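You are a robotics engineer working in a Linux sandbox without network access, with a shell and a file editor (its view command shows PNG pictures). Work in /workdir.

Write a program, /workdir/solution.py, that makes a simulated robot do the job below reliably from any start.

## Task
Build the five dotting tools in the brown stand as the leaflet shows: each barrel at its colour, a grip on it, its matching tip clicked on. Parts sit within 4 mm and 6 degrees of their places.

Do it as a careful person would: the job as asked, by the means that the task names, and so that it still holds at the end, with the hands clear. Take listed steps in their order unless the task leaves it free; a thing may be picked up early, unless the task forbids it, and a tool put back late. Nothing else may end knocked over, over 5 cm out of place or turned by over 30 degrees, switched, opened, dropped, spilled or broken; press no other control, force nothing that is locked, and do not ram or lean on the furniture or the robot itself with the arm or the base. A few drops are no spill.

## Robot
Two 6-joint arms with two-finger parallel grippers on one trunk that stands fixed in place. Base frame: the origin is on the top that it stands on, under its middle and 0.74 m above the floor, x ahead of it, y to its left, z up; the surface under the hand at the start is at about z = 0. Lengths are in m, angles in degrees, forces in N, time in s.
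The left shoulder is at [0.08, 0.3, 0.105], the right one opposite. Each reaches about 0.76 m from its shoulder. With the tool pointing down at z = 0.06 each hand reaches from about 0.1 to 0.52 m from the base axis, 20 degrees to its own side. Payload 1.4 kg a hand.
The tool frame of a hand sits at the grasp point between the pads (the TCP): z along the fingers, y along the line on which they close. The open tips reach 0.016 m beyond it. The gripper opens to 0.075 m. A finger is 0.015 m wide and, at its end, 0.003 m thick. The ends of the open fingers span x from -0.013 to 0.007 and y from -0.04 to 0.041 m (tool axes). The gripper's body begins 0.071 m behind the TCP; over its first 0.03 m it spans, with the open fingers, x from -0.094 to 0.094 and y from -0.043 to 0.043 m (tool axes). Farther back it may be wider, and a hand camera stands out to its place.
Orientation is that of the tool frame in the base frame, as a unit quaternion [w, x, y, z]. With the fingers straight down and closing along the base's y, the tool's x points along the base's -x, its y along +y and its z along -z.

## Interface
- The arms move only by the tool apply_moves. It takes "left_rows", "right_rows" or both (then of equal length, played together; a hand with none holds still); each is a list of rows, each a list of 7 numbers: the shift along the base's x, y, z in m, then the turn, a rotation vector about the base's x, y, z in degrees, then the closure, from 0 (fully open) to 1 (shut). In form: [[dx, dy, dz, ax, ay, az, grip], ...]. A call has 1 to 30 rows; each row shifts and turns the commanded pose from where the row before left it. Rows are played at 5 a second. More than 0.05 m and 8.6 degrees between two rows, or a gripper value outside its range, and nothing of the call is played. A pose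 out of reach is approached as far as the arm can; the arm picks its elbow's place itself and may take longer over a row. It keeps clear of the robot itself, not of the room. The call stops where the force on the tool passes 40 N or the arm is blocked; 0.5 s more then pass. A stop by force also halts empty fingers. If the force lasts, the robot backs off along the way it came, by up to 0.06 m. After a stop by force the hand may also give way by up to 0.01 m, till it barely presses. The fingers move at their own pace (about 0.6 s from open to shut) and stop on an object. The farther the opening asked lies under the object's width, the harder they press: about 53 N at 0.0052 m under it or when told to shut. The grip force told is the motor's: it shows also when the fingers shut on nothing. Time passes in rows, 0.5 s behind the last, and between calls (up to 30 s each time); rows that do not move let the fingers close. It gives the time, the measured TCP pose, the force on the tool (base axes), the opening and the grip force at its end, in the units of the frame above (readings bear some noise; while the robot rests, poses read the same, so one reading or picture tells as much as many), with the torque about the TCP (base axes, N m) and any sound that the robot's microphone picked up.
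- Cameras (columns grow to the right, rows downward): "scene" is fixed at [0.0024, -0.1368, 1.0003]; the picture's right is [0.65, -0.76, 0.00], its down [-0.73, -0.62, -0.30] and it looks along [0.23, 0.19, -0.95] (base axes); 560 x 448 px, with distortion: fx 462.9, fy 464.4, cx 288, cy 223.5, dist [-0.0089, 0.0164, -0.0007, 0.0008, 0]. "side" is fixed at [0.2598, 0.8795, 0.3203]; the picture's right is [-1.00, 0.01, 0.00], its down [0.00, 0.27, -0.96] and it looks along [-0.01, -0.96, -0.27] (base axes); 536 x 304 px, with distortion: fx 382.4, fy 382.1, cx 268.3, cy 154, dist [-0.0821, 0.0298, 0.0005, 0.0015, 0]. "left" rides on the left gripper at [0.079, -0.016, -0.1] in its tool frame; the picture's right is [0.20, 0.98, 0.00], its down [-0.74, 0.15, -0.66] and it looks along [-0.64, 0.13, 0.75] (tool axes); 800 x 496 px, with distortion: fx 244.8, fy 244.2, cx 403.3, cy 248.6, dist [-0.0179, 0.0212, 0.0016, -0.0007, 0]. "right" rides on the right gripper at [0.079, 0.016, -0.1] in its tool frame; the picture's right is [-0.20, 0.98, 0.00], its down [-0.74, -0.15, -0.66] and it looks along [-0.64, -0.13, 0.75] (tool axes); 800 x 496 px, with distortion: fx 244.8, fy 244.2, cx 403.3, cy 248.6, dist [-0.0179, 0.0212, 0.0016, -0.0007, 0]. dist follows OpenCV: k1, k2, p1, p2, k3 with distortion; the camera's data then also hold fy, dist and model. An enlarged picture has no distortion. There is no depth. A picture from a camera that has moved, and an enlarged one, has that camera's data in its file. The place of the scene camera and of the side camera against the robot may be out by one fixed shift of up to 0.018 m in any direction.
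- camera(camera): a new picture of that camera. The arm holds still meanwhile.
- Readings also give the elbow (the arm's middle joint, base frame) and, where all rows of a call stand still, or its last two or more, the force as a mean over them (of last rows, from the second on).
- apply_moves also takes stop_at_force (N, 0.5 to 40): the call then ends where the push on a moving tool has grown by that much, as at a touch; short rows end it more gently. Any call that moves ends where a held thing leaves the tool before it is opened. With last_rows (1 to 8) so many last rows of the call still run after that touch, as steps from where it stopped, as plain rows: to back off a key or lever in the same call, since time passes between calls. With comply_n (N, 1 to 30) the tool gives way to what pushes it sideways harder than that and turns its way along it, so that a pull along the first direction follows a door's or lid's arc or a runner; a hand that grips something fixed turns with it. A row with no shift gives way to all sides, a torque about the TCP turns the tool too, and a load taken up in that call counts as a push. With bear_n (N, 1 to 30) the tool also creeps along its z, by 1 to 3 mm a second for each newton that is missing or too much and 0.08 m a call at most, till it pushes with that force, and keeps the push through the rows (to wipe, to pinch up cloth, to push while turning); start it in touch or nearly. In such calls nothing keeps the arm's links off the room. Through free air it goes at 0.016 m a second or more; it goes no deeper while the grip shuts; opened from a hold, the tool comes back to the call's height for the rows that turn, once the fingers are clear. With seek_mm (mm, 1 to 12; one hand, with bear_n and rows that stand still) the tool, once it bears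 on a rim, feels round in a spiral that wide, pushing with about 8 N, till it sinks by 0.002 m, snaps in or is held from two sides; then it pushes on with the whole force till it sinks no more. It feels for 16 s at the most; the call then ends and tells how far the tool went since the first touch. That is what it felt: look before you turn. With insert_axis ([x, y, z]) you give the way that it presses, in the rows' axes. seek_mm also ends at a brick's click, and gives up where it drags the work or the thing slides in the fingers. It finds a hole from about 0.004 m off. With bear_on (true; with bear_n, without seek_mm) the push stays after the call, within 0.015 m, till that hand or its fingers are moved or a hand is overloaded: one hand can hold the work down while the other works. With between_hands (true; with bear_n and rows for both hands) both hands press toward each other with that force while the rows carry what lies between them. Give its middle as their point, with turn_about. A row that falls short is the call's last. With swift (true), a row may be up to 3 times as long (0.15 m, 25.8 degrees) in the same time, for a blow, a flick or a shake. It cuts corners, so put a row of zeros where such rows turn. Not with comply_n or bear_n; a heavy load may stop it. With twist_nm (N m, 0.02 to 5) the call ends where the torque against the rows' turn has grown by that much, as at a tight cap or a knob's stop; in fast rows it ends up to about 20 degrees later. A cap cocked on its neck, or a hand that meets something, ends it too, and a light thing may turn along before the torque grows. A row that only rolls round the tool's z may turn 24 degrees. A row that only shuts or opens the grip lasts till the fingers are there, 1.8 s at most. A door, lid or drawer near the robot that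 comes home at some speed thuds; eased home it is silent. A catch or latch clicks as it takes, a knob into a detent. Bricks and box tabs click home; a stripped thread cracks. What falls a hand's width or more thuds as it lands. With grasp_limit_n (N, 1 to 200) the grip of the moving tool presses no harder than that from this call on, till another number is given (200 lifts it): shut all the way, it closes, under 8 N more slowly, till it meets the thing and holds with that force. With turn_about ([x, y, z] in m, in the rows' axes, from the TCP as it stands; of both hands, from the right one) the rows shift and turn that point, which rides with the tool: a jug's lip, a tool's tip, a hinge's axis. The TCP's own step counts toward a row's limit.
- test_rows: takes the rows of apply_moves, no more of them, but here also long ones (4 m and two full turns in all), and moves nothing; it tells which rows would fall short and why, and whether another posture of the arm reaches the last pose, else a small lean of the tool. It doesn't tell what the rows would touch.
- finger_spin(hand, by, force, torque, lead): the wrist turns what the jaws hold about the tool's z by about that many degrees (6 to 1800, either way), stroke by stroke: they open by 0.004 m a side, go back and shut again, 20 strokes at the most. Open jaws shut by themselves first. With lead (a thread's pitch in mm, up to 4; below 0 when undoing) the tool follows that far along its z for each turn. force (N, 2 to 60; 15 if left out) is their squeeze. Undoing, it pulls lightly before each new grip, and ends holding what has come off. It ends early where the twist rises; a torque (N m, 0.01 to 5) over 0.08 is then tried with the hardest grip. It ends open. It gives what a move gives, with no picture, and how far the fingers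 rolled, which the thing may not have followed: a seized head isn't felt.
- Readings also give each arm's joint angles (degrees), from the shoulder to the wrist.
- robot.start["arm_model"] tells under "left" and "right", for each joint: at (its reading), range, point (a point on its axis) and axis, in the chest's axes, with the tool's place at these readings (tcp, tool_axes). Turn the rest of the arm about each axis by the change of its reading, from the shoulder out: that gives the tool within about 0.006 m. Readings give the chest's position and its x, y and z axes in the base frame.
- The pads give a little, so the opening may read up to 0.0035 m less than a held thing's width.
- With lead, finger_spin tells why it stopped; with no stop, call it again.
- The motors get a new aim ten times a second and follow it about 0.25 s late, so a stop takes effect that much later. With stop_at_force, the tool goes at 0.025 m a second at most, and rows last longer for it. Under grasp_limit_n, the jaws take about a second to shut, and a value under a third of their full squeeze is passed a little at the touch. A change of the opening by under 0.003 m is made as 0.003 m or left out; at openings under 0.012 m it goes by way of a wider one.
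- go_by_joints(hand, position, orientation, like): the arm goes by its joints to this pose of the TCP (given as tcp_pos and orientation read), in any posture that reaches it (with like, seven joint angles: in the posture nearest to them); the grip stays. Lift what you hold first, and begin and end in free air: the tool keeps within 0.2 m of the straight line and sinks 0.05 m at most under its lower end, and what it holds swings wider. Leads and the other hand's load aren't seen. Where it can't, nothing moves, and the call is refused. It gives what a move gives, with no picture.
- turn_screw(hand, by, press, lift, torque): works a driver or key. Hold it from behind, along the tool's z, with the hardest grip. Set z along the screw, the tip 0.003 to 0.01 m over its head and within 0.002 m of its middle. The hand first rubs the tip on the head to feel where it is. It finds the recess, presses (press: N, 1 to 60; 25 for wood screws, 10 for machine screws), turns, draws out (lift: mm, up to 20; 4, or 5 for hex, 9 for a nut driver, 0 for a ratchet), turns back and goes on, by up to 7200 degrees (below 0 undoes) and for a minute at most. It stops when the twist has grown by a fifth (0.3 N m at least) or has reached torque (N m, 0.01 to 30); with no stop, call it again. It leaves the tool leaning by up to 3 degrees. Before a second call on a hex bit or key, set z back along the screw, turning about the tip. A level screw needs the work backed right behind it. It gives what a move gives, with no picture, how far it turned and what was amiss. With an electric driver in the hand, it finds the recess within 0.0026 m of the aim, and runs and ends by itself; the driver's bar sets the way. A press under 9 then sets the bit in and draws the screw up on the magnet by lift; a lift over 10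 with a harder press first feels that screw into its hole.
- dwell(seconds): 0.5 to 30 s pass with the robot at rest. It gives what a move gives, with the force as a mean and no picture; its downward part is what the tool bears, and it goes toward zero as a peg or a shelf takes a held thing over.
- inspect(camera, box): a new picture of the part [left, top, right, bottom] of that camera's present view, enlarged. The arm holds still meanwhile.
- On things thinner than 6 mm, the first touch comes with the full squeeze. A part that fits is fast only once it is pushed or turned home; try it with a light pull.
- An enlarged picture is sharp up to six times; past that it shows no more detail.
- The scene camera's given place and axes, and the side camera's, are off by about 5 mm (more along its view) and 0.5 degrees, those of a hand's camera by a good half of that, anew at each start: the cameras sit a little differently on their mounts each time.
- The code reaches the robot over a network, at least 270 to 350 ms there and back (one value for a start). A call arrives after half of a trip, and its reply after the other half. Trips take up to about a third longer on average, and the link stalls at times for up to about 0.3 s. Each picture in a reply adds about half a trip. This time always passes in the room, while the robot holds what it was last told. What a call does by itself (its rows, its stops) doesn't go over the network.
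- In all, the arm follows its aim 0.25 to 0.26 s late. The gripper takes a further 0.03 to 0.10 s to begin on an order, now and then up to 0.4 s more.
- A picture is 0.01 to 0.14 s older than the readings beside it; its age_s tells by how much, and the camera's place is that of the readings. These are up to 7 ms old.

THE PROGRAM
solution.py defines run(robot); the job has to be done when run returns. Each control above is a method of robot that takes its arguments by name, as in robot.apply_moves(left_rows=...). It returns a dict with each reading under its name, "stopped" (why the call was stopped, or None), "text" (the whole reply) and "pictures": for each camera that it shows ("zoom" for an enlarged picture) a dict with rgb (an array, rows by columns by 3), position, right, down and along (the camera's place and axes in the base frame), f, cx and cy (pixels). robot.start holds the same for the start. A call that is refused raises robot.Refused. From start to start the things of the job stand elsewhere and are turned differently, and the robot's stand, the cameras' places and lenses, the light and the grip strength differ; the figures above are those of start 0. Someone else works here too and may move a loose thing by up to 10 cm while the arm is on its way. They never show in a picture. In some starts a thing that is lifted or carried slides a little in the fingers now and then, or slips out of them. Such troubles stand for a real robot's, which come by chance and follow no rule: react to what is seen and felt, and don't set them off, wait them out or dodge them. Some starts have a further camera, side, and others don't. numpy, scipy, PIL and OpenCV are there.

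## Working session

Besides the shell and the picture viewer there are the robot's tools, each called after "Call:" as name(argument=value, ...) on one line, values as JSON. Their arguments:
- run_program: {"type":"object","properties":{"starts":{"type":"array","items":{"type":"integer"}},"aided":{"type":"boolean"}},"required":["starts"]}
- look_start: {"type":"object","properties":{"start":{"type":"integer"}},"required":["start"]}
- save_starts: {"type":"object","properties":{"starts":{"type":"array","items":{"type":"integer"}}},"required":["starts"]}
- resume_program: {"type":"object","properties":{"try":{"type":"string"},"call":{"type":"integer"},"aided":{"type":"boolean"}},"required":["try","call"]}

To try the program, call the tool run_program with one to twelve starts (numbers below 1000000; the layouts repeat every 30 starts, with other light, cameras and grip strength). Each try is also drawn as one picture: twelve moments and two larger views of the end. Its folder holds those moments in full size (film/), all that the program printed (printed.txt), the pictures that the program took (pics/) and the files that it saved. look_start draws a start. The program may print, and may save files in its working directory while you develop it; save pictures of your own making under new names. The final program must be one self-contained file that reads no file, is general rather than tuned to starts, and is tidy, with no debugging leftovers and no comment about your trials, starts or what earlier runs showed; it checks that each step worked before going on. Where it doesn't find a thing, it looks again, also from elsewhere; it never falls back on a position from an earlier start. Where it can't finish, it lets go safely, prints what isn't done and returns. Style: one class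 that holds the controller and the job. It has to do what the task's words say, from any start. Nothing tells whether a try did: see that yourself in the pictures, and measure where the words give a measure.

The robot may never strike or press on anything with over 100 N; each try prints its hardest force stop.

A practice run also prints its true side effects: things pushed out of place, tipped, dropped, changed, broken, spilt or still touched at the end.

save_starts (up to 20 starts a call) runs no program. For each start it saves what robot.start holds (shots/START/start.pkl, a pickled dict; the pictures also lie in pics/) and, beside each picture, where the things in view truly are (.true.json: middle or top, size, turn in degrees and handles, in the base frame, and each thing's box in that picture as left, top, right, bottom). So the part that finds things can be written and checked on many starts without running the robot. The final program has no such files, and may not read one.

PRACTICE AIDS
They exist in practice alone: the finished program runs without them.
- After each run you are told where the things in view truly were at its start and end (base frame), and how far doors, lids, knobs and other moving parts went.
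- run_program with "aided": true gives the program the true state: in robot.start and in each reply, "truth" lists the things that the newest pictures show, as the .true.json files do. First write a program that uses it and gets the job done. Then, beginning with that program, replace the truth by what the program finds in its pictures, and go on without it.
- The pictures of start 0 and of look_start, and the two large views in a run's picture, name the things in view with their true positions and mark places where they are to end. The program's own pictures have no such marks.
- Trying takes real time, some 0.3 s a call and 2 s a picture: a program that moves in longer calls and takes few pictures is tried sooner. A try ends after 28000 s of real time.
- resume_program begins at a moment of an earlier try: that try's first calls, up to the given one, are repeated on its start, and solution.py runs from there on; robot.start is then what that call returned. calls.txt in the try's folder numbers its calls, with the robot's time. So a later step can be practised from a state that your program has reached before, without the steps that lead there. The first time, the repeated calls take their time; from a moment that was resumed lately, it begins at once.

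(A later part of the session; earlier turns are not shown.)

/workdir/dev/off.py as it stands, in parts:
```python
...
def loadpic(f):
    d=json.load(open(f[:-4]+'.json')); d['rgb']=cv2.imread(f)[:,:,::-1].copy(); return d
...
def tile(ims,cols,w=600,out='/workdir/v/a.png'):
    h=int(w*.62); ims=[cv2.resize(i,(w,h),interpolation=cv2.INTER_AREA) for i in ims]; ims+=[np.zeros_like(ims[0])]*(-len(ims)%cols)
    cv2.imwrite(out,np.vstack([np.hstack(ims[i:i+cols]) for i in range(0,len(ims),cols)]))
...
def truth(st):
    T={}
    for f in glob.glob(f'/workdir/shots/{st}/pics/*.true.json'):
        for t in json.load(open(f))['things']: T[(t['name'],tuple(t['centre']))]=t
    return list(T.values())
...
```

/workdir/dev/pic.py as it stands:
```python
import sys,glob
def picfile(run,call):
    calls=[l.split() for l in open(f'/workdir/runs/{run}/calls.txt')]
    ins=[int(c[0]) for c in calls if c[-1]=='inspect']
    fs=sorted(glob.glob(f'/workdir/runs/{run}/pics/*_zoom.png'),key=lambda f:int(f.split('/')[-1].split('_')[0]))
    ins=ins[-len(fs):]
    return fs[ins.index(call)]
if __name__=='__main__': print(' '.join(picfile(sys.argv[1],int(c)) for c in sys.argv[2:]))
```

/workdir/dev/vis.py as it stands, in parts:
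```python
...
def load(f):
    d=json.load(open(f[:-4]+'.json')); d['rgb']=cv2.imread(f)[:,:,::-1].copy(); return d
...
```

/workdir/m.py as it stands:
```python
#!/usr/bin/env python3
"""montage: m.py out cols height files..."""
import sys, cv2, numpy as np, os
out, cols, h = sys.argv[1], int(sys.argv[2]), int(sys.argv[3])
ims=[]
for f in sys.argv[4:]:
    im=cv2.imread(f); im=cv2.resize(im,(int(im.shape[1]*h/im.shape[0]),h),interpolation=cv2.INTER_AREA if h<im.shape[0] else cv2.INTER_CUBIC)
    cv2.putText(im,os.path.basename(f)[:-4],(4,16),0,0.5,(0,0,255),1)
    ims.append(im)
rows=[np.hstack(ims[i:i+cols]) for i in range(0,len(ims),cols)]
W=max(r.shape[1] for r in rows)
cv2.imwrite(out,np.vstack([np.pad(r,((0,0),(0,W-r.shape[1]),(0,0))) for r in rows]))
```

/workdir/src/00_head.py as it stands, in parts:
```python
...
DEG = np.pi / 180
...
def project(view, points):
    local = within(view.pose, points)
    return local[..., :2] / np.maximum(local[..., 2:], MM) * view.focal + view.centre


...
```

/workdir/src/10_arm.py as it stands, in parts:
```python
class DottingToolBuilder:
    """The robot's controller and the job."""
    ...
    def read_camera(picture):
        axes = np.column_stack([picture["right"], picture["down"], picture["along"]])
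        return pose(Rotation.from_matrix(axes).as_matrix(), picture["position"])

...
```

```bash
cd /workdir && sed -n 596,676p runs/025_start11/notes.txt | cut -c1-215; echo; sed -n 326,345p runs/025_start9/notes.txt | cut -c1-260
```

```text
  >> off [ 0.09 -0.1   6.72] tilt [-1.47 -1.85] seat [314.49 110.44 123.1 ] [0.5  0.23] sup [[0.96, 0.84], [0.91, 0.9]] sd [0.35 0.23 0.14]
ADVANCE tip green call 547
  #548 t=811.5 l n=1 d=[0. 0. 0.] w=[0. 0. 0.] g=0.65  p [306.4 172.6 195.8] dr [ 0.3 -0.1 -0.3] F [1.2, -0.3, 0.8] o 0.0264 0.0   
  #549 t=816.5 r n=20 d=[  20.  -432.5   29.4] w=[-20.1  51.5 -45.5] g=0.65  p [ 329.8 -331.2  222.7] dr [-21.8  57.3 -35.4] F [-0.8, 0.5, -2.4] o 0.0257 0.1   
  #550 t=819.0 l n=8 d=[ -7.4 -46.    1.2] w=[34.8 24.5 19.8] g=0.65  p [301.6 126.6 197.8] dr [32.8 23.6 22.6] F [-1.3, 1.2, -1.1] o 0.0264 0.1   
  #551 t=820.4 r n=1 d=[0. 0. 0.] w=[0. 0. 0.] g=0.00  p [ 329.3 -330.9  223.2] dr [ 0.1 -0.   0. ] F [-0.7, -0.7, -2.0] o 0.0747 0.1   
  #552 t=824.7 r n=16 d=[-93.9 383.3 -50.4] w=[ 30.9 -39.8  77. ] g=0.00  p [237.2  52.5 169.7] dr [ 34.9 -42.2  73.5] F [-0.4, -0.2, -0.8] o 0.0747 0.0   
    fit117 pics [553, 554] ['tip', 'barrel'] support [[0.89, 0.86], [1.0, 0.96]] [ 0.01 -1.52 -1.67] [-0.22  0.03 -0.11] | [ 0.76 -0.08 -1.64] [ 1.5  -0.99 -0.02] | [-0.25  0.38 -0.16] [ 0.25  0.48 -0.  ] 0.4s
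  >> off [0.08 0.02 5.17] tilt [-1.46 -1.26] seat [315.19 110.4  123.01] [ 0.54 -0.25] sup [[0.89, 0.86], [1.0, 0.96]] sd [0.44 0.31 0.42]
  #555 t=828.0 l n=4 d=[  7.9  -8.5 -34.3] w=[ 9.5 11.1  0.4] g=0.65  p [307.4 119.1 163.8] dr [ 9.5 11.2  0.7] F [-0.6, 0.9, -1.1] o 0.0264 0.0   
  #556 t=829.7 l n=4 d=[  4.9  -3.4 -14.9] w=[ 3.8  4.4 -0.4] g=0.65  p [312.9 115.  148.6] dr [ 3.6  4.5 -0.2] F [-1.5, 0.3, -0.9] o 0.0264 0.1   
  #557 t=831.0 l n=1 d=[0. 0. 0.] w=[0. 0. 0.] g=1.00  p [313.  115.1 148.7] dr [ 0.1 -0.2 -0.3] F [-0.2, 0.3, 0.1] o 0.013 57.7   
    fit118 pics [558, 559] ['tip', 'barrel'] support [[0.83, 0.95], [0.86, 1.0]] [0.11 0.35 0.15] [-0.08 -0.15  0.01] | [0.26 0.53 0.22] [ 0.56 -0.39 -0.  ] | [-0.8   0.53  0.  ] [0.12 0.45 0.  ] 0.4s
  >> off [0.14 0.13 5.22] tilt [-0.72 -0.63] seat [315.28 110.68 123.17] [ 0.5  -0.13] sup [[0.83, 0.95], [0.86, 1.0]] sd [0.46 0.26 0.57]
  #560 t=833.6 l n=1 d=[0.1 0.  0.1] w=[-0.6  0.7  0. ] g=1.00  p [312.9 114.9 148.7] dr [-0.6  0.7  0.1] F [-1.6, 0.8, -0.2] o 0.013 58.1   
  #561 t=834.8 l n=2 d=[ 0.2  0.2 -3.5] w=[0. 0. 0.] g=1.00  p [315.2 114.9 146.8] dr [-0.4 -0.5  0.1] F [1.0, -1.5, 10.0] o 0.013 58.7   
  #562 t=836.1 l n=2 d=[-2.1  0.2 -3.4] w=[ 0.4  0.5 -0. ] g=1.00  p [313.9 113.7 145.6] dr [ 0.1 -0.1 -0.2] F [0.9, -0.4, 13.3] o 0.013 57.9   
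  #563 t=837.5 l n=2 d=[-0.9  1.4 -3.4] w=[0.3 0.6 0. ] g=1.00  p [314.3 114.2 144.7] dr [0.2 0.2 0.1] F [1.1, -0.1, 15.8] o 0.013 58.4   
  #564 t=838.7 l n=2 d=[-1.3  0.9 -3.4] w=[0.1 0.4 0. ] g=1.00  p [313.7 114.5 141.9] dr [-0.2  0.4 -0. ] F [-1.3, 0.3, 16.2] o 0.013 58.1   
  #565 t=840.1 l n=2 d=[-0.7  0.6 -3.5] w=[ 0.3 -0.1 -0. ] g=1.00  p [310.8 114.8 139.8] dr [ 0.2 -0.2 -0.1] F [0.3, 0.6, 21.6] o 0.013 58.3  {'heard': 'snap'} 
  #566 t=841.5 l n=2 d=[ 4.8 -3.4 12. ] w=[-1.1 -1.4  0. ] g=1.00  p [312.2 114.8 143.9] dr [ 0.1  0.3 -0. ] F [2.6, -2.3, 1.5] o 0.013 58.3   
  #567 t=842.8 l n=1 d=[0. 0. 0.] w=[0. 0. 0.] g=0.65  p [312.2 114.8 143.7] dr [0. 0. 0.] F [0.3, -0.1, 1.1] o 0.026 0.0   
  #568 t=844.9 l n=6 d=[-12.7  11.7  51.8] w=[-12.3 -16.1   0.3] g=0.65  p [299.8 128.3 194.9] dr [-12.  -16.1   0.4] F [0.9, -1.3, 0.8] o 0.026 0.0   
    fit119 pics [569, 570] ['tip', 'barrel'] support [[0.95, 0.94], [1.0, 0.95]] [-0.44 -0.45 -0.14] [0.05 0.06 0.01] | [-0.25  0.45 -1.38] [-0.23  0.77  0.  ] | [-0.82  0.65 -0.14] [0.04 0.24 0.  ] 0.4s
  >> off [ 0.14 -0.13 -0.94] tilt [0.54 0.27] seat [314.95 111.24 123.04] [ 0.29 -0.05] sup [[0.95, 0.94], [1.0, 0.95]] sd [0.46 0.31 0.44]
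ADVANCE tip blue call 570
TAKE right blue tip [ 219.43 -107.32   15.4 ] [ 0.79  0.57 -0.22] cost 1.06 grasp pitch 92 direct
  #571 t=848.4 r n=1 d=[0. 0. 0.] w=[0. 0. 0.] g=0.65  p [236.5  52.8 170.2] dr [-0.  -0.1 -0. ] F [0.6, -0.3, 0.2] o 0.0257 0.1   
  #572 t=852.6 r n=16 d=[ -16.6 -163.   -86.8] w=[-76.2  52.2 -37.6] g=0.65  p [ 218.3 -111.3   84. ] dr [-78.5  50.1 -33.6] F [-1.4, -0.8, -0.6] o 0.0257 0.0   
  detect pic 573 put:0.75 blt:0.80
  #574 t=856.4 r n=3 d=[  3.4   2.8 -35.5] w=[-0.7  1.1 -2.4] g=0.65 {'stop_at_force': 15} p [ 220.  -108.4   49.6] dr [-0.7  1.2 -2.4] F [-1.6, -1.0, 0.8] o 0.0257 0.0   
    fit120 pics [575] ['tip'] support [[0.8]] [-0.14  0.31  0.68] [-0.05  0.08 -0.05] 0.1s
  #576 t=858.8 r n=3 d=[  1.7   0.3 -20.4] w=[-0.   0.1 -0. ] g=0.65 {'stop_at_force': 12} p [ 222.6 -107.6   30. ] dr [ 0.1  0.  -0.3] F [-1.1, -1.0, 0.1] o 0.0257 0.0   
  #577 t=859.8 r n=1 d=[-0.9 -0.5 -0.8] w=[-0.1  0.   0.2] g=0.65 {'stop_at_force': 12} p [ 223.1 -108.    28.9] dr [-0.4  0.3  0.3] F [-1.4, -0.5, -0.1] o 0.0257 0.0   
  #578 t=861.1 r n=1 d=[0. 0. 0.] w=[0. 0. 0.] g=1.00  p [ 222.3 -107.8   29.1] dr [ 0.2  0.3 -0. ] F [-1.1, 0.2, -0.8] o 0.0127 57.9   
  #579 t=862.8 r n=4 d=[-0.3 -0.3 55. ] w=[ 0. -0. -0.] g=1.00  p [ 223.7 -109.    82.2] dr [-0.  -0.  -0.1] F [-0.1, -0.4, -1.7] o 0.0127 57.8   
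    fit121 pics [580] ['tip'] support [[0.64]] [-0.33 -0.74  0.55] [-0.21  0.29 -0.03] 0.1s
  in hand: pitch 91.9 depth 5.3 (5.0) height 11.8 (10.5)
ADVANCE tip blue call 580
  #581 t=868.7 r n=19 d=[ 85.2 166.7  78.3] w=[ 58.7 -84.2  22.1] g=1.00  p [311.3  56.9 161.5] dr [ 60.  -83.6   5.1] F [0.1, -0.5, 2.2] o 0.0 44.8 stopped in row 19 (right hand): the held thing left the tool; the 
SETBACK 581 the blue tip slipped out of the fingers
  #582 t=870.0 r n=1 d=[0. 0. 0.] w=[0. 0. 0.] g=0.65  p [311.3  56.7 161.5] dr [0.1 0.  0.1] F [-0.2, 0.3, 0.3] o 0.026 0.1   
ADVANCE tip blue call 582
  #583 t=874.8 r n=18 d=[  20.6 -386.6   58.2] w=[-18.4  52.7 -45.7] g=0.65  p [ 335.1 -331.7  217.3] dr [-19.8  58.5 -36.4] F [2.1, 0.1, 0.2] o 0.026 0.1   
  #584 t=876.3 l n=3 d=[ -0.6 -46.9  -3.7] w=[-0.2 -0.2 -0.1] g=0.65  p [298.5  81.8 192. ] dr [-0.1 -0.  -0.3] F [-0.2, 1.9, -1.8] o 0.026 0.2   
  #585 t=877.8 r n=1 d=[0. 0. 0.] w=[0. 0. 0.] g=0.00  p [ 335.2 -331.   218.5] dr [ 0.1  0.2 -0.1] F [1.4, -0.8, 0.6] o 0.0747 0.0   
  #586 t=881.7 r n=14 d=[-19.6 324.3 -72. ] w=[ 32.2 -44.4  73.5] g=0.00  p [311.8  -3.6 147.3] dr [ 35.1 -43.6  72.5] F [1.8, 0.5, 0.2] o 0.0747 0.0   
    fit122 pics [587, 588] ['tip', 'barrel'] support [[0.11, 1.0], [0.0, 1.0]] [ 1.47 -0.36  0.2 ] [ 0.01 -0.12 -0.18] | [-0.01 -0.97  1.05] [-0.85 -0.19  0.01] | [-0.04 -0.39  0.11] [0.14 0.1  0.  ] 0.4s
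  >> off [-0.15 -0.32  0.94] tilt [-0.3   0.99] seat [314.81  64.59 123.27] [ 0.15 -0.15] sup [[0.11, 1.0], [0.0, 1.0]] sd [1.18 0.78 1.32]
    fit123 pics [589, 590] ['tip', 'barrel'] support [[0.53, 1.0], [0.54, 0.89]] [ 1.36 -0.08  0.67] [ 0.04 -0.29 -0.14] | [  0.23  -0.22 -16.68] [ 0.09 -0.27  0.  ] | [-0.49 -0.39 -0.09] [-0.02  0.32 -0.  ] 0.4s
  >> off [  0.24   0.15 -16.59] tilt [-0.6  -0.11] seat [314.77  64.87 123.07] [0.38 0.01] sup [[0.53, 1.0], [0.54, 0.89]] sd [0.97 0.73 0.74]
  #591 t=887.2 r n=6 d=[-23.  -13.3  40. ] w=[ -6.8   3.3 -34.5] g=0.00  p [288.7 -18.  187.8] dr [ -5.9   3.3 -34.2] F [0.4, -2.9, -0.7] o 0.0747 0.0   
    fit124 pics [592, 593] ['tip', 'barrel'] support [[0.12, 0.95], [0.1, 1.0]] [ 0.2  -0.53  0.61] [ 0.01 -0.08 -0.06] | [ 0.23 -1.1   0.7 ] [-0.04  0.73  0.  ] | [ 0.29 -0.48  0.07] [0.18 0.02 0.  ] 0.4s
  >> off [-0.1  -0.28  0.63] tilt [0.7  0.23] seat [315.    64.42 123.24] [ 0.07 -0.19] sup [[0.12, 0.95], [0.1, 1.0]] sd [1.14 0.75 1.14]
    fit125 pics [594, 595] ['tip', 'barrel'] support [[0.1, 0.94], [0.21, 0.69]] [ 0.51 -1.46  1.7 ] [ 0.44  0.15 -0.14] | [-0.95 -0.48  1.93] [-2.79  1.74 -0.06] | [ 1.74 -1.59  0.09] [-0.45 -0.76 -0.02] 0.4s
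  >> off [-1.3   0.26  1.87] tilt [2.48 2.35] seat [315.03  64.47 123.24] [-0.7   0.45] sup [[0.1, 0.94], [0.21, 0.69]] sd [1.13 0.74 1.16]
SETBACK 595 the tip is not seen on the blue tool
  #596 t=893.7 r n=12 d=[  43.2 -311.9   31.9] w=[-15.7  39.2 -45.8] g=0.00  p [ 333.3 -331.9  219.9] dr [-17.3  43.3 -42. ] F [-2.3, 0.1, -1.5] o 0.0747 0.1   
  #597 t=898.4 l n=19 d=[-52.3  22.1 -31.4] w=[  59.8  -10.2 -123.6] g=0.65  p [246.3 103.  159.7] dr [  52.4  -14.2 -125.8] F [0.5, 0.9, -0.7] o 0.026 0.0   
    fit126 pics [598] ['stand'] support [[0.97]] [0.04 0.03 0.84] [ 0.04  0.06 -0.01] 0.3s
  #599 t=901.0 l n=1 d=[0. 0. 0.] w=[0. 0. 0.] g=0.00  p [246.5 104.1 159.5] dr [-0.1 -0.  -0.4] F [0.4, -0.1, 0.3] o 0.075 0.1   
  #600 t=902.5 l n=3 d=[  5.7 -45.7 -26.9] w=[  1.6 -13.5  -1.6] g=0.00  p [252.5  58.6 133.4] dr [  1.8 -13.4  -1.6] F [0.0, 0.5, 0.1] o 0.075 0.0   
  detect pic 601 put:0.97
ADVANCE tip blue call 601
  #602 t=907.2 l n=3 d=[ 34.3 -27.4 -23.9] w=[-0.6  2.8  2.6] g=0.00  p [287.5  32.6 111. ] dr [-0.5  2.4  2.8] F [-0.8, 1.5, -1.2] o 0.075 0.1   
  detect pic 603 put:0.97
  #604 t=912.7 l n=10 d=[-26.9  81.4  17.3] w=[-2.   2.2 48.8] g=0.00  p [260.7 112.  126.5] dr [-3.9  6.3 47.8] F [0.4, 0.2, -1.1] o 0.075 0.1   
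  detect pic 605 put:0.97
  #606 t=919.1 l n=12 d=[140.  -84.4 -18.2] w=[ -0.9  -0.9 -33.5] g=0.00  p [399.   27.2 109.7] dr [ -3.7   4.2 -32.7] F [0.5, -0.7, 0.5] o 0.075 0.2   
  detect pic 607 put:0.97
  #608 t=926.2 l n=24 d=[-67.1 302.4 107.7] w=[-69.6  -2.4 143.8] g=0.00  p [334.4 329.9 215. ] dr [-55.3 -12.6 148.9] F [-0.9, -1.1, -1.1] o 0.075 0.1   
  #609 t=929.7 r n=12 d=[ -86.9  290.7 -121.4] w=[ 11.3  61.  -11.6] g=0.00  p [243.5 -41.   95.7] dr [ 12.7  57.8 -20.4] F [3.0, 2.0, 0.7] o 0.0747 0.0   
  detect pic 610 put:0.97
  #611 t=934.2 l n=13 d=[-158.3 -146.6 -115.8] w=[-30.3  48.9  61.9] g=0.00  p [174.6 185.2  99.1] dr [-28.5  41.9  67.7] F [1.6, 0.0, 1.0] o 0.075 0.0   
  detect pic 612 put:0.97
  #613 t=937.8 r n=8 d=[119.3 -92.1  21.2] w=[ -5.8  -4.9 -47.6] g=0.00  p [ 365.4 -133.5  119.9] dr [ -5.9  -4.6 -47.5] F [3.5, 1.4, 0.1] o 0.0747 0.1   
  detect pic 614 put:0.89
  #615 t=942.5 l n=12 d=[222.8  30.1  27.2] w=[ 6.9 -2.2 -4.4] g=0.00  p [396.3 211.5 126.8] dr [ 6.4 -2.8 -4.9] F [-3.5, 0.4, -1.7] o 0.075 0.1   
  detect pic 616 blt:0.75 put:0.89
SETBACK 616 no hand can get at a tip for the blue tool
  #617 t=949.3 l n=13 d=[-142.4 -110.3   29.5] w=[-9.7  4.6 10.3] g=0.00  p [256.2 103.7 156.7] dr [-7.5  2.4 13. ] F [1.9, 0.3, 0.6] o 0.075 0.1   

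    fit66 pics [305] ['grip'] support [[0.79]] [ 0.4  -0.01 -1.21] [ 0.16  0.23 -3.83] 0.1s
  #306 t=459.5 r n=3 d=[  0.6   0.2 -22.5] w=[0.  0.1 0.1] g=0.65 {'stop_at_force': 12} p [ 404.4 -166.1   42.4] dr [-0.  -0.   0.1] F [0.1, 0.5, 1.7] o 0.0259 0.1   
  #307 t=460.9 r n=1 d=[0. 0. 0.] w=[0. 0. 0.] g=1.00  p [ 404.7 -166.    42.1] dr [ 0.1 -0.   0.1] F [-0.4, -0.3, -0.5] o 0.013 51.5   
  #308 t=462.6 r n=4 d=[-0.2 -0.1 55.1] w=[ 0. -0.  0.] g=1.00  p [ 405.5 -166.2   95.9] dr [-0.   0.1 -0. ] F [-1.0, 0.0, -1.7] o 0.013 51.9   
    fit67 pics [309] ['grip'] support [[0.95]] [1.22 0.17 0.18] [-0.47 -0.05  0.01] 0.1s
  in hand: pitch 30.2 depth 7.8 (8.0) height 19.2 (20.0)
ADVANCE grip purple call 309
  #310 t=465.2 r n=11 d=[-99.6 189.6  87.9] w=[-0.4 -3.4 29.8] g=1.00  p [396.2 -75.2 174.9] dr [ 9.3 -5.9  4.7] F [-1.7, -0.2, -2.9] o 0.0 39.9 stopped in row 5 (right hand): the held thing left the tool; the commanded pose is now the {'stopped in row 5 (righ
SETBACK 310 the white grip slipped out of the fingers
  #311 t=466.4 r n=1 d=[0. 0. 0.] w=[0. 0. 0.] g=0.65  p [396.4 -75.1 175.4] dr [ 0.1 -0.1 -0.1] F [-0.5, -0.3, -0.4] o 0.026 0.0   
  #312 t=471.2 l n=19 d=[ 20.3 -66.7 -30.5] w=[ 91.4 -49.3 -79.9] g=0.00  p [226.9  67.  148.6] dr [ 81.6 -63.8 -79.1] F [-0.8, 1.2, -2.0] o 0.0746 0.0   
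    fit68 pics [313] ['stand'] support [[0.92]] [ 0.   -0.21  0.35] [ 0.04  0.1  -0.13] 0.3s
  #314 t=473.6 r n=1 d=[0. 0. 0.] w=[0. 0. 0.] g=0.00  p [396.2 -75.2 174.7] dr [0. 0. 0.] F [0.4, -0.9, -0.9] o 0.0749 0.1   
  #315 t=477.9 r n=17 d=[ 11.2 -52.7 -54.6] w=[ 35.   75.1 -88.8] g=0.00  p [ 407.7 -127.9  121.1] dr [ 37.5  69.2 -91.8] F [1.2, 0.3, 0.1] o 0.0749 0.1   
  detect pic 316 whg:0.96 grt:0.86 ret:0.77 put:0.86 yet:0.98 blt:0.93
ADVANCE grip purple call 316
TAKE right white grip [ 410.52 -119.53   23.5 ] [0. 0. 1.] cost 0.0 grasp pitch 30 direct
  #317 t=481.2 r n=1 d=[0. 0. 0.] w=[0. 0. 0.] g=0.65  p [ 407.4 -127.9  120.3] dr [-0.2  0.3 -0.1] F [0.1, 0.4, 0.2] o 0.0263 0.0   
  #318 t=485.5 r n=17 d=[ -1.6  14.  -21.3] w=[-40.7 -61.3  91.2] g=0.65  p [ 404.7 -114.2   98.7] dr [-39.2 -55.6  94.9] F [-0.5, -0.7, -1.8] o 0.0263 0.1   
  detect pic 319 whg:0.96 grt:0.86 ret:0.77 put:0.86 yet:0.98 blt:0.93
```

```bash
cd /workdir && python3 - <<'EOF'
import json,glob
for s in range(30):
    T={}
    for f in glob.glob(f'/workdir/shots/{s}/pics/*.true.json'):
        for t in json.load(open(f))['things']: T[t['name']]=t
    l=T.get('tool set leaflet'); b=T.get('tool work board'); st=T.get('brown tool stand')
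    if l: print(s,{k:v for k,v in l.items() if k not in('name','box')}, b and b['centre'], st and st['centre'])
print(b)
EOF
grep "TRUE blue ball" runs/025_start11/notes.txt; python3 m.py v/a.png 2 400 $(python3 dev/pic.py 025_start11 616 621)
```

```text
8 {'centre': [0.562, -0.051, 0.133], 'size': [0.42, 0.193, 0.265], 'yaw': -90.0, 'tilt': 0, 'foot_top_z': [0.0, 0.265]} [0.298, -0.041, 0.012] None
10 {'centre': [0.563, 0.091, 0.133], 'size': [0.42, 0.193, 0.265], 'yaw': -90.0, 'tilt': 0, 'foot_top_z': [0.0, 0.265]} None None
15 {'centre': [0.565, -0.043, 0.133], 'size': [0.42, 0.193, 0.265], 'yaw': -89.0, 'tilt': 0, 'foot_top_z': [0.0, 0.265]} None None
{'name': 'tool work board', 'centre': [0.298, 0.059, 0.012], 'size': [0.8, 0.3, 0.024], 'yaw': -90.0, 'tilt': 0, 'foot_top_z': [0.0, 0.024], 'box': [-395, -246, 796, 222]}
TRUE blue ball tip [0.501, 0.115, 0.012] tilt 72 z [-0.002, 0.027]
```

View /workdir/v/a.png

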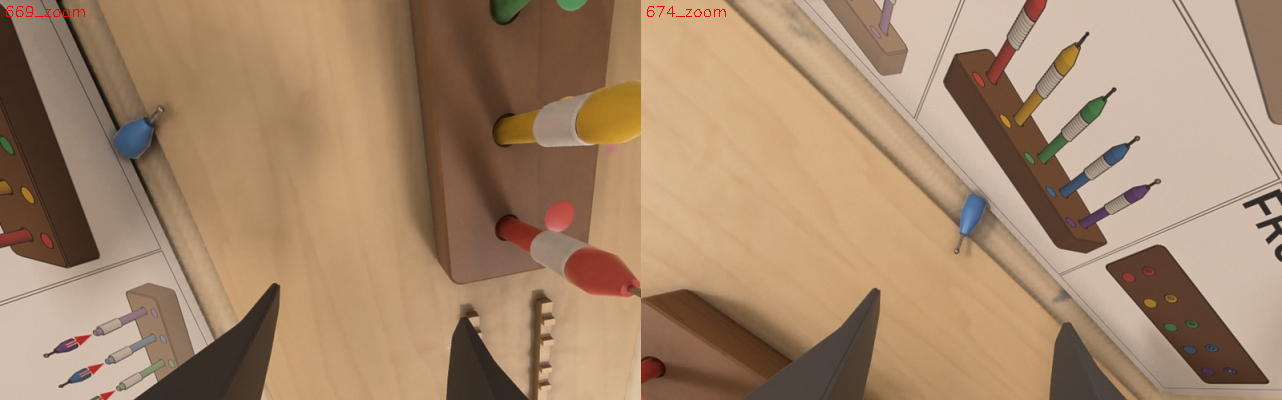

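```bash
cd /workdir && for f in runs/0{19,22,24,25}_start*/notes.txt; do echo $(echo $f | cut -d/ -f2) $(grep -h "TRUE tool set leaflet" $f | head -1| cut -c22-50) $(grep -h "TRUE tool work board" $f | head -1 | cut -c22-50); done; cat > dev/l1.py <<'EOF'
import sys; __name__='x'
exec(open('/workdir/dev/off.py').read())
ims=[]
for s in (8,15):
  for cam in ('scene','side'):
    try: p=loadpic(f'/workdir/shots/{s}/pics/000_{cam}.png')
    except Exception as e: print(e); continue
    v=Record(pose=DottingToolBuilder.read_camera(p),focal=p['f'],centre=np.array([p['cx'],p['cy']]))
    T=[t for f in glob.glob(f'/workdir/shots/{s}/pics/*.true.json') for t in json.load(open(f))['things'] if 'leaflet' in t['name']][0]
    o=cv2.resize(p['rgb'][:,:,::-1],None,fx=2,fy=2); c=np.array(T['centre']); x0=c[0]-.0965
    for lean,col in ((15,(0,0,255)),(20,(0,255,0))):
        P=np.array([(x0+h*np.tan(lean*DEG),c[1]+y,h) for h,y in ((0,-.21),(0,.21),(.265,.21),(.265,-.21))])
        cv2.polylines(o,[(project(v,P)*2).astype(np.int32)],True,col,1)
    ims.append(o)
tile(ims,2,800)
EOF
python3 dev/l1.py
```

```text
019_start3
019_start4
019_start5
022_start3
022_start5
022_start6
024_start10 [0.563, 0.091, 0.133] tilt 0
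024_start12
024_start19
024_start22
024_start28
024_start8
025_start11
025_start13
025_start14
025_start15
025_start7
025_start9
```

View /workdir/v/a.png

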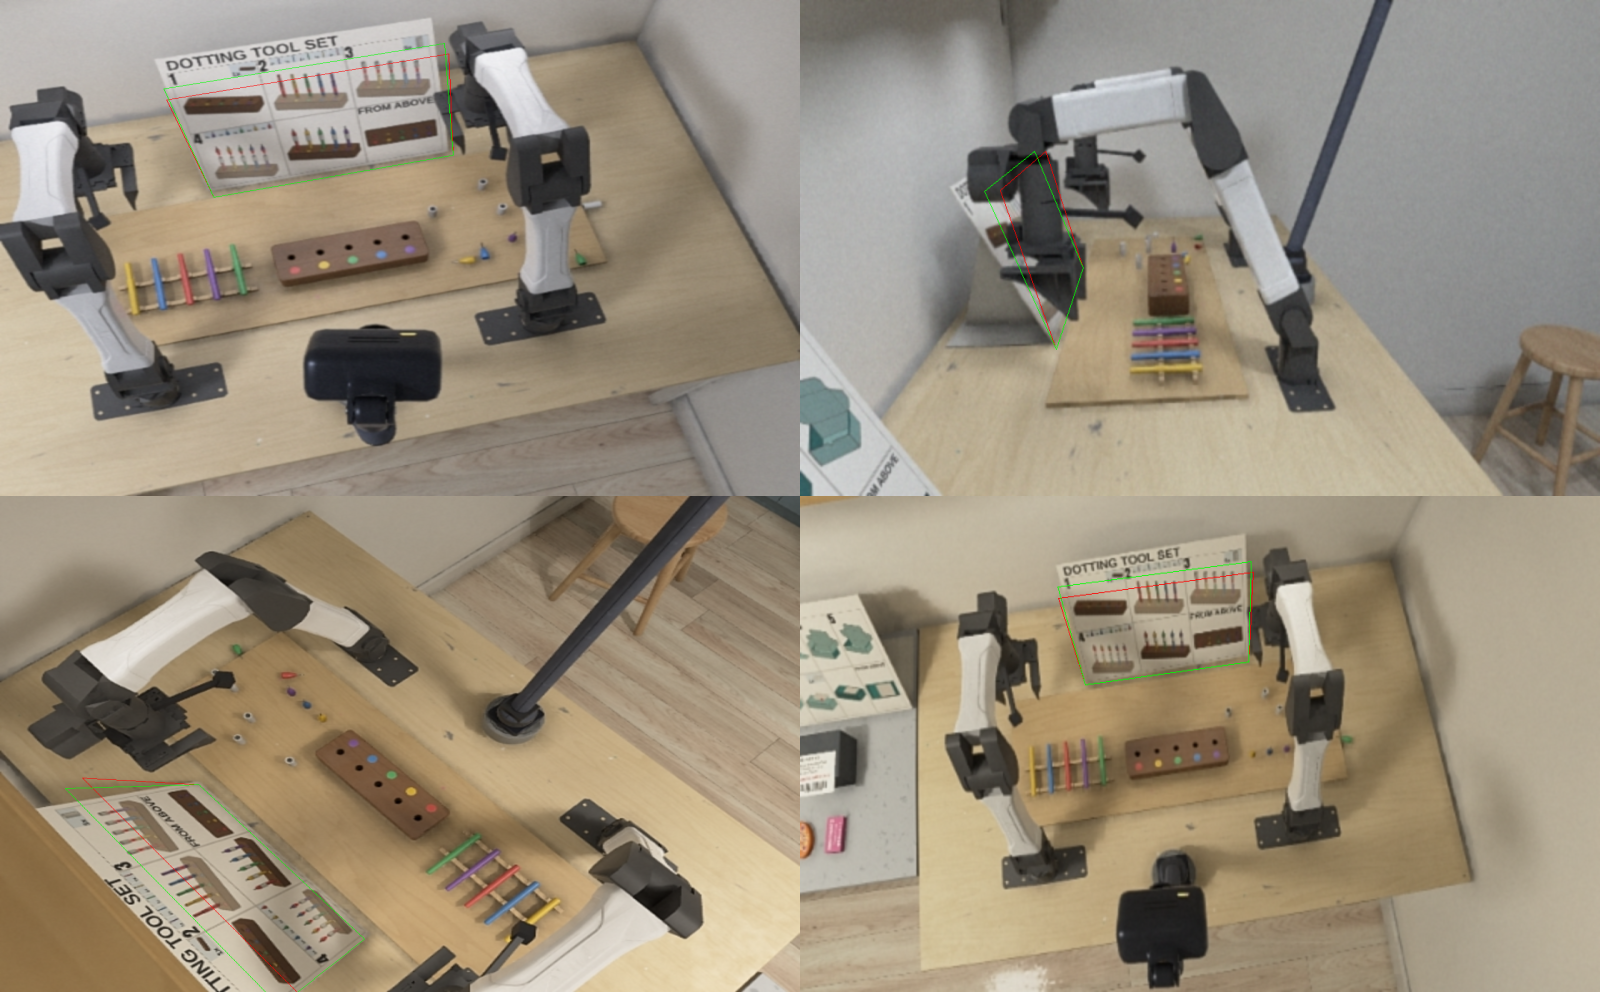

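```bash
cd /workdir && cat > dev/l1.py <<'EOF'
import sys; __name__='x'
exec(open('/workdir/dev/off.py').read())
ims=[]
for s in range(30):
    p=loadpic(f'/workdir/shots/{s}/pics/000_scene.png')
    v=Record(pose=DottingToolBuilder.read_camera(p),focal=p['f'],centre=np.array([p['cx'],p['cy']]))
    B=[t['centre'] for t in truth(s) if 'barrel' in t['name']]; x=B[0][0]-.006; y=np.mean([b[1] for b in B])-.264
    o=cv2.resize(p['rgb'][:,:,::-1],None,fx=3,fy=3,interpolation=cv2.INTER_CUBIC)
    P=np.array([(x+.203+h*np.tan(35*DEG),y+d,h) for h,d in ((0,-.21),(0,.21),(.265,.21),(.265,-.21))])
    q=project(v,P)*3
    cv2.polylines(o,[q.astype(np.int32)],True,(0,0,255),2)
    cv2.polylines(o,[(project(v,np.array([(x+.185,y+d,.009) for d in(-.4,.4)]))*3).astype(np.int32)],False,(255,0,0),2)
    c=q[:2].mean(0); o=cv2.getRectSubPix(o,(700,434),tuple(map(float,c*.7+q[2:].mean(0)*.3))); cv2.putText(o,str(s),(5,40),0,1.4,(0,255,0),3)
    ims.append(o)
tile(ims,5,380)
EOF
python3 dev/l1.py
```

```text
(no output)
```

View /workdir/v/a.png

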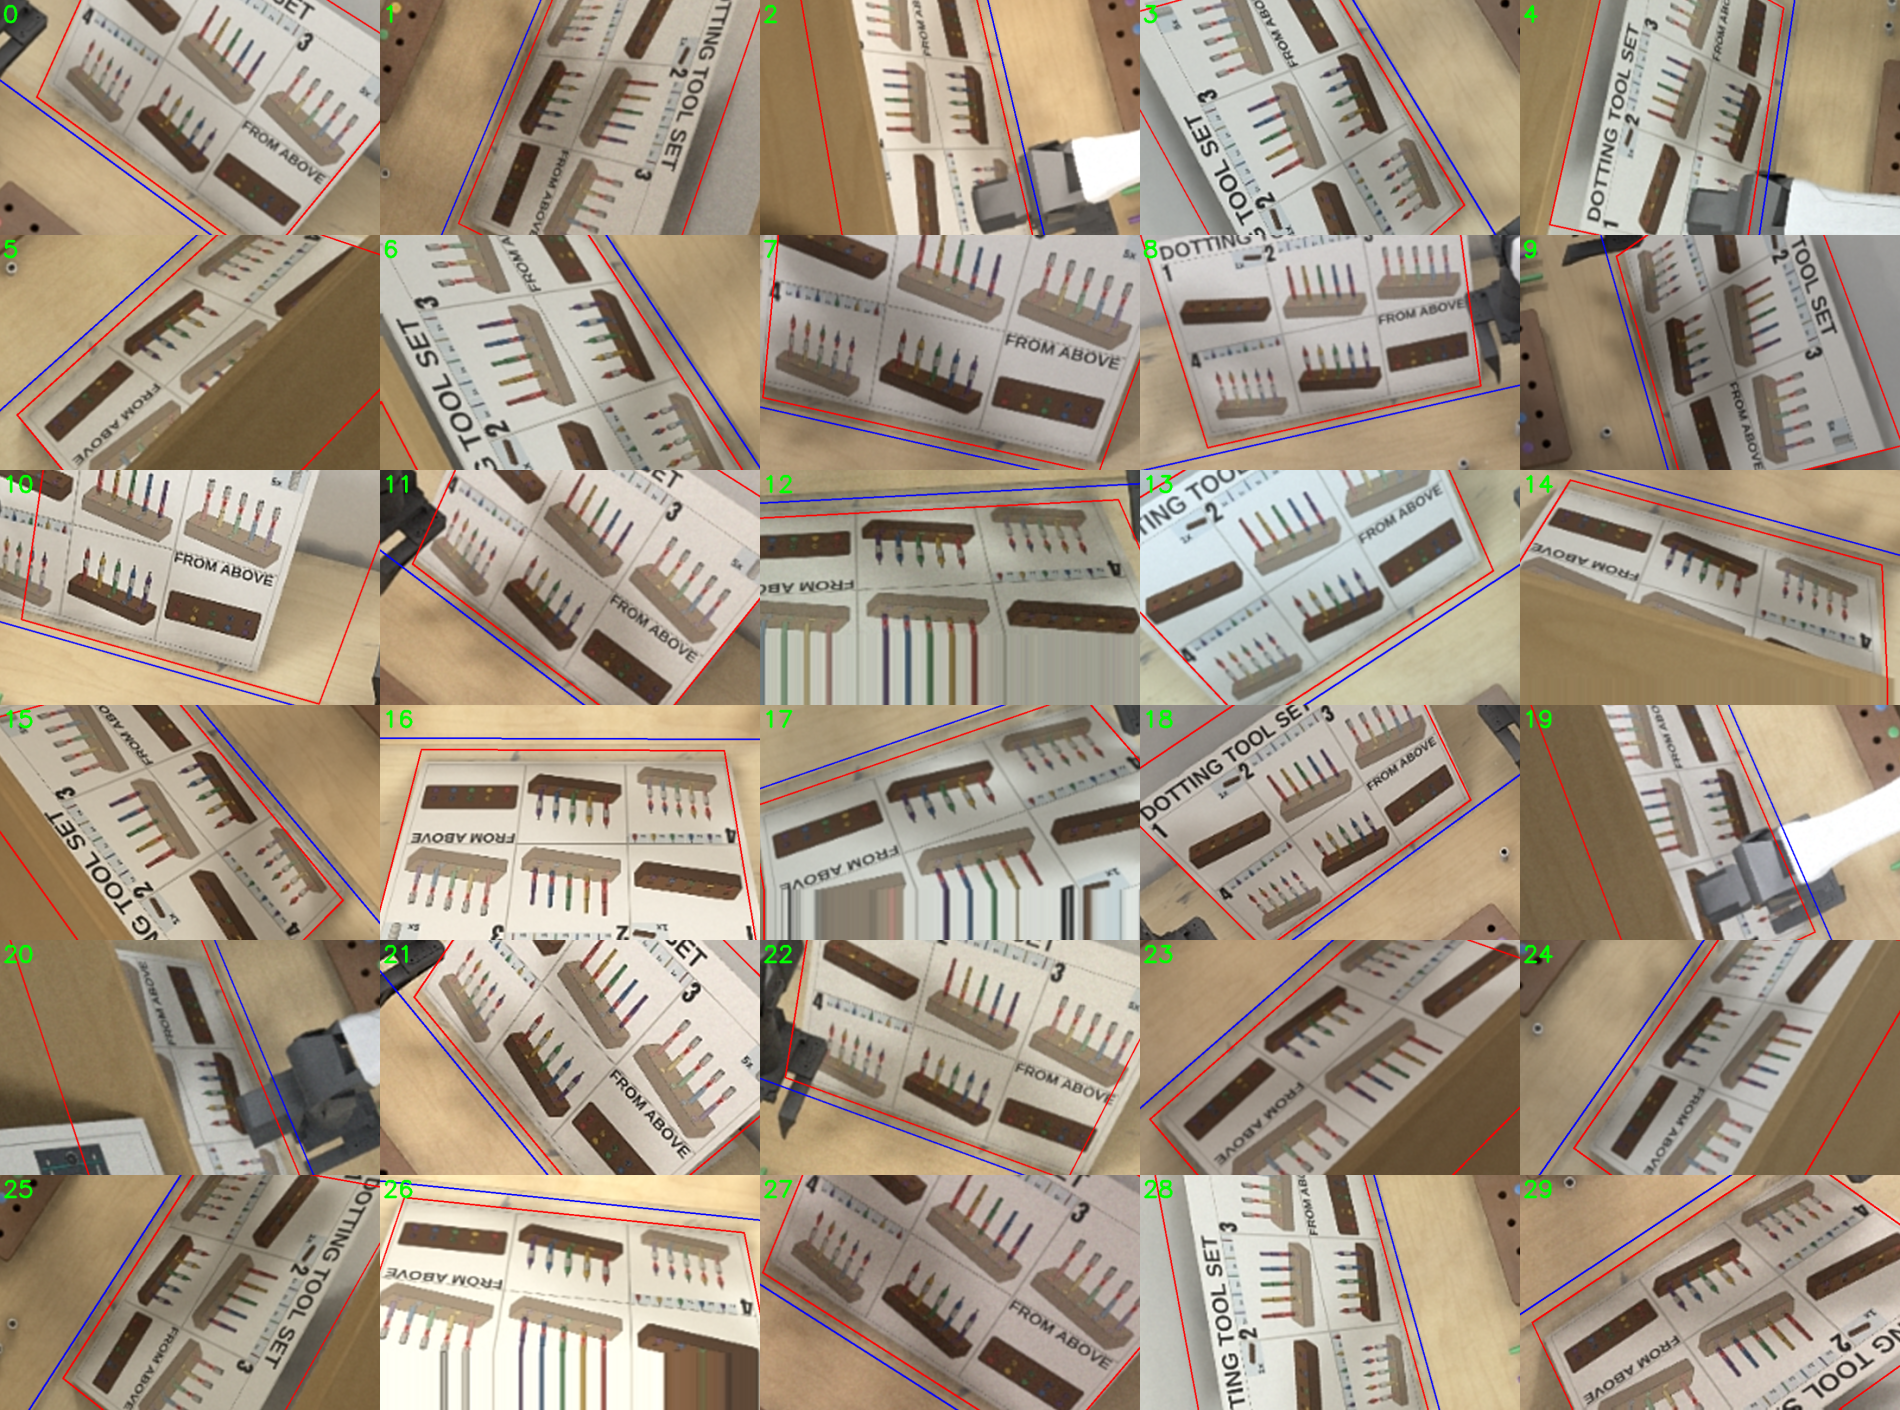

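```bash
cd /workdir && for f in $(grep -l "slipped\|left the tool" runs/*/notes.txt); do echo "== $f"; awk '/^TAKE/{t=$0} /left the tool/{print "  prev:",substr(t,1,80); print "  ",substr($0,1,130); w=1; next} w&&/^TAKE/{print "  next:",substr($0,1,90); w=0}' $f; done
```

```text
== runs/014_start0/notes.txt
  prev: TAKE right red tip [ 228.55 -258.19   15.29] [-0.25 -0.94 -0.22] cost 0.67 grasp
     #247 t=349.5 r n=27 d=[ 81.2 410.7  90.8] w=[ -55.8 -101.3  114.4] g=1.00  p [ 343.5 -191.2  136.5] F [1.1, 0.1, 1.5] o 0.0 41.1
  prev: TAKE right red tip [ 228.55 -258.19   15.29] [-0.25 -0.94 -0.22] cost 0.67 grasp
   RuntimeError: the right arm did not get there: stopped in row 13 (right hand): the held thing left the tool; the commanded pose is
== runs/017_start2/notes.txt
  prev: TAKE left yellow barrel [316.9  456.72  21.82] [ 1.   -0.   -0.03] cost 1.76 gra
     #140 t=219.1 l n=4 d=[-0.5 -0.2 54.8] w=[-0.  0.  0.] g=1.00  p [350.7 453.2  86.7] F [0.0, -0.5, -0.9] o 0.0 42.5 stopped in ro
  next: TAKE left yellow barrel [317.85 455.87  22.68] [ 1.   -0.01 -0.03] cost 1.78 grasp pitch 8
  prev: TAKE right blue tip [ 238.07 -132.98   15.53] [ 0.98  0.   -0.19] cost 0.98 gras
     #667 t=920.1 r n=20 d=[ 71.7 189.8  79.6] w=[ 43.8 -88.3  49.5] g=1.00  p [ 335.2 -152.1  175.2] F [-0.7, -2.1, -1.4] o 0.0 43.5
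  next: TAKE right blue tip [ 335.16 -145.03   15.51] [-0.27 -0.94 -0.2 ] cost 2.03 grasp pitch 67
== runs/019_start4/notes.txt
  prev: TAKE right white grip [ 415.96 -171.57   23.68] [0. 0. 1.] cost 0.4 grasp pitch 
     #230 t=358.3 r n=13 d=[-93.7 317.8  88.5] w=[-0.4 -0.  39.5] g=1.00  p [413.9 -10.3 136. ] dr [-0.1 -0.1 20. ] F [-2.4, -1.5, -0
  next: TAKE right white grip [ 348.25 -111.05   23.7 ] [ 0.01 -0.    1.  ] cost 0.42 grasp pitch 
== runs/022_start3/notes.txt
  prev: TAKE right red tip [ 210.84 -312.18   15.47] [ 0.59 -0.8  -0.14] cost 0.53 grasp
     #329 t=478.3 r n=16 d=[-172.   382.2 -172.2] w=[-13.8  -9.4  63.3] g=1.00  p [332.   75.  186.9] dr [-14.7  -9.3  58.2] F [-0.3,
  next: TAKE left red tip [375.36  96.45  15.35] [-0.46  0.86 -0.21] cost 0.44 grasp pitch 90 STAG
== runs/025_start11/notes.txt
  prev: TAKE right blue tip [ 219.43 -107.32   15.4 ] [ 0.79  0.57 -0.22] cost 1.06 gras
     #581 t=868.7 r n=19 d=[ 85.2 166.7  78.3] w=[ 58.7 -84.2  22.1] g=1.00  p [311.3  56.9 161.5] dr [ 60.  -83.6   5.1] F [0.1, -0.
  next: TAKE right purple tip [ 282.84 -154.88   21.19] [0. 0. 1.] cost 1.06 grasp pitch 52 direct
== runs/025_start9/notes.txt
  prev: TAKE right white grip [ 406.95 -172.11   23.49] [0. 0. 1.] cost 0.01 grasp pitch
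     #310 t=465.2 r n=11 d=[-99.6 189.6  87.9] w=[-0.4 -3.4 29.8] g=1.00  p [396.2 -75.2 174.9] dr [ 9.3 -5.9  4.7] F [-1.7, -0.2, -2
  next: TAKE right white grip [ 410.52 -119.53   23.5 ] [0. 0. 1.] cost 0.0 grasp pitch 30 direct
```

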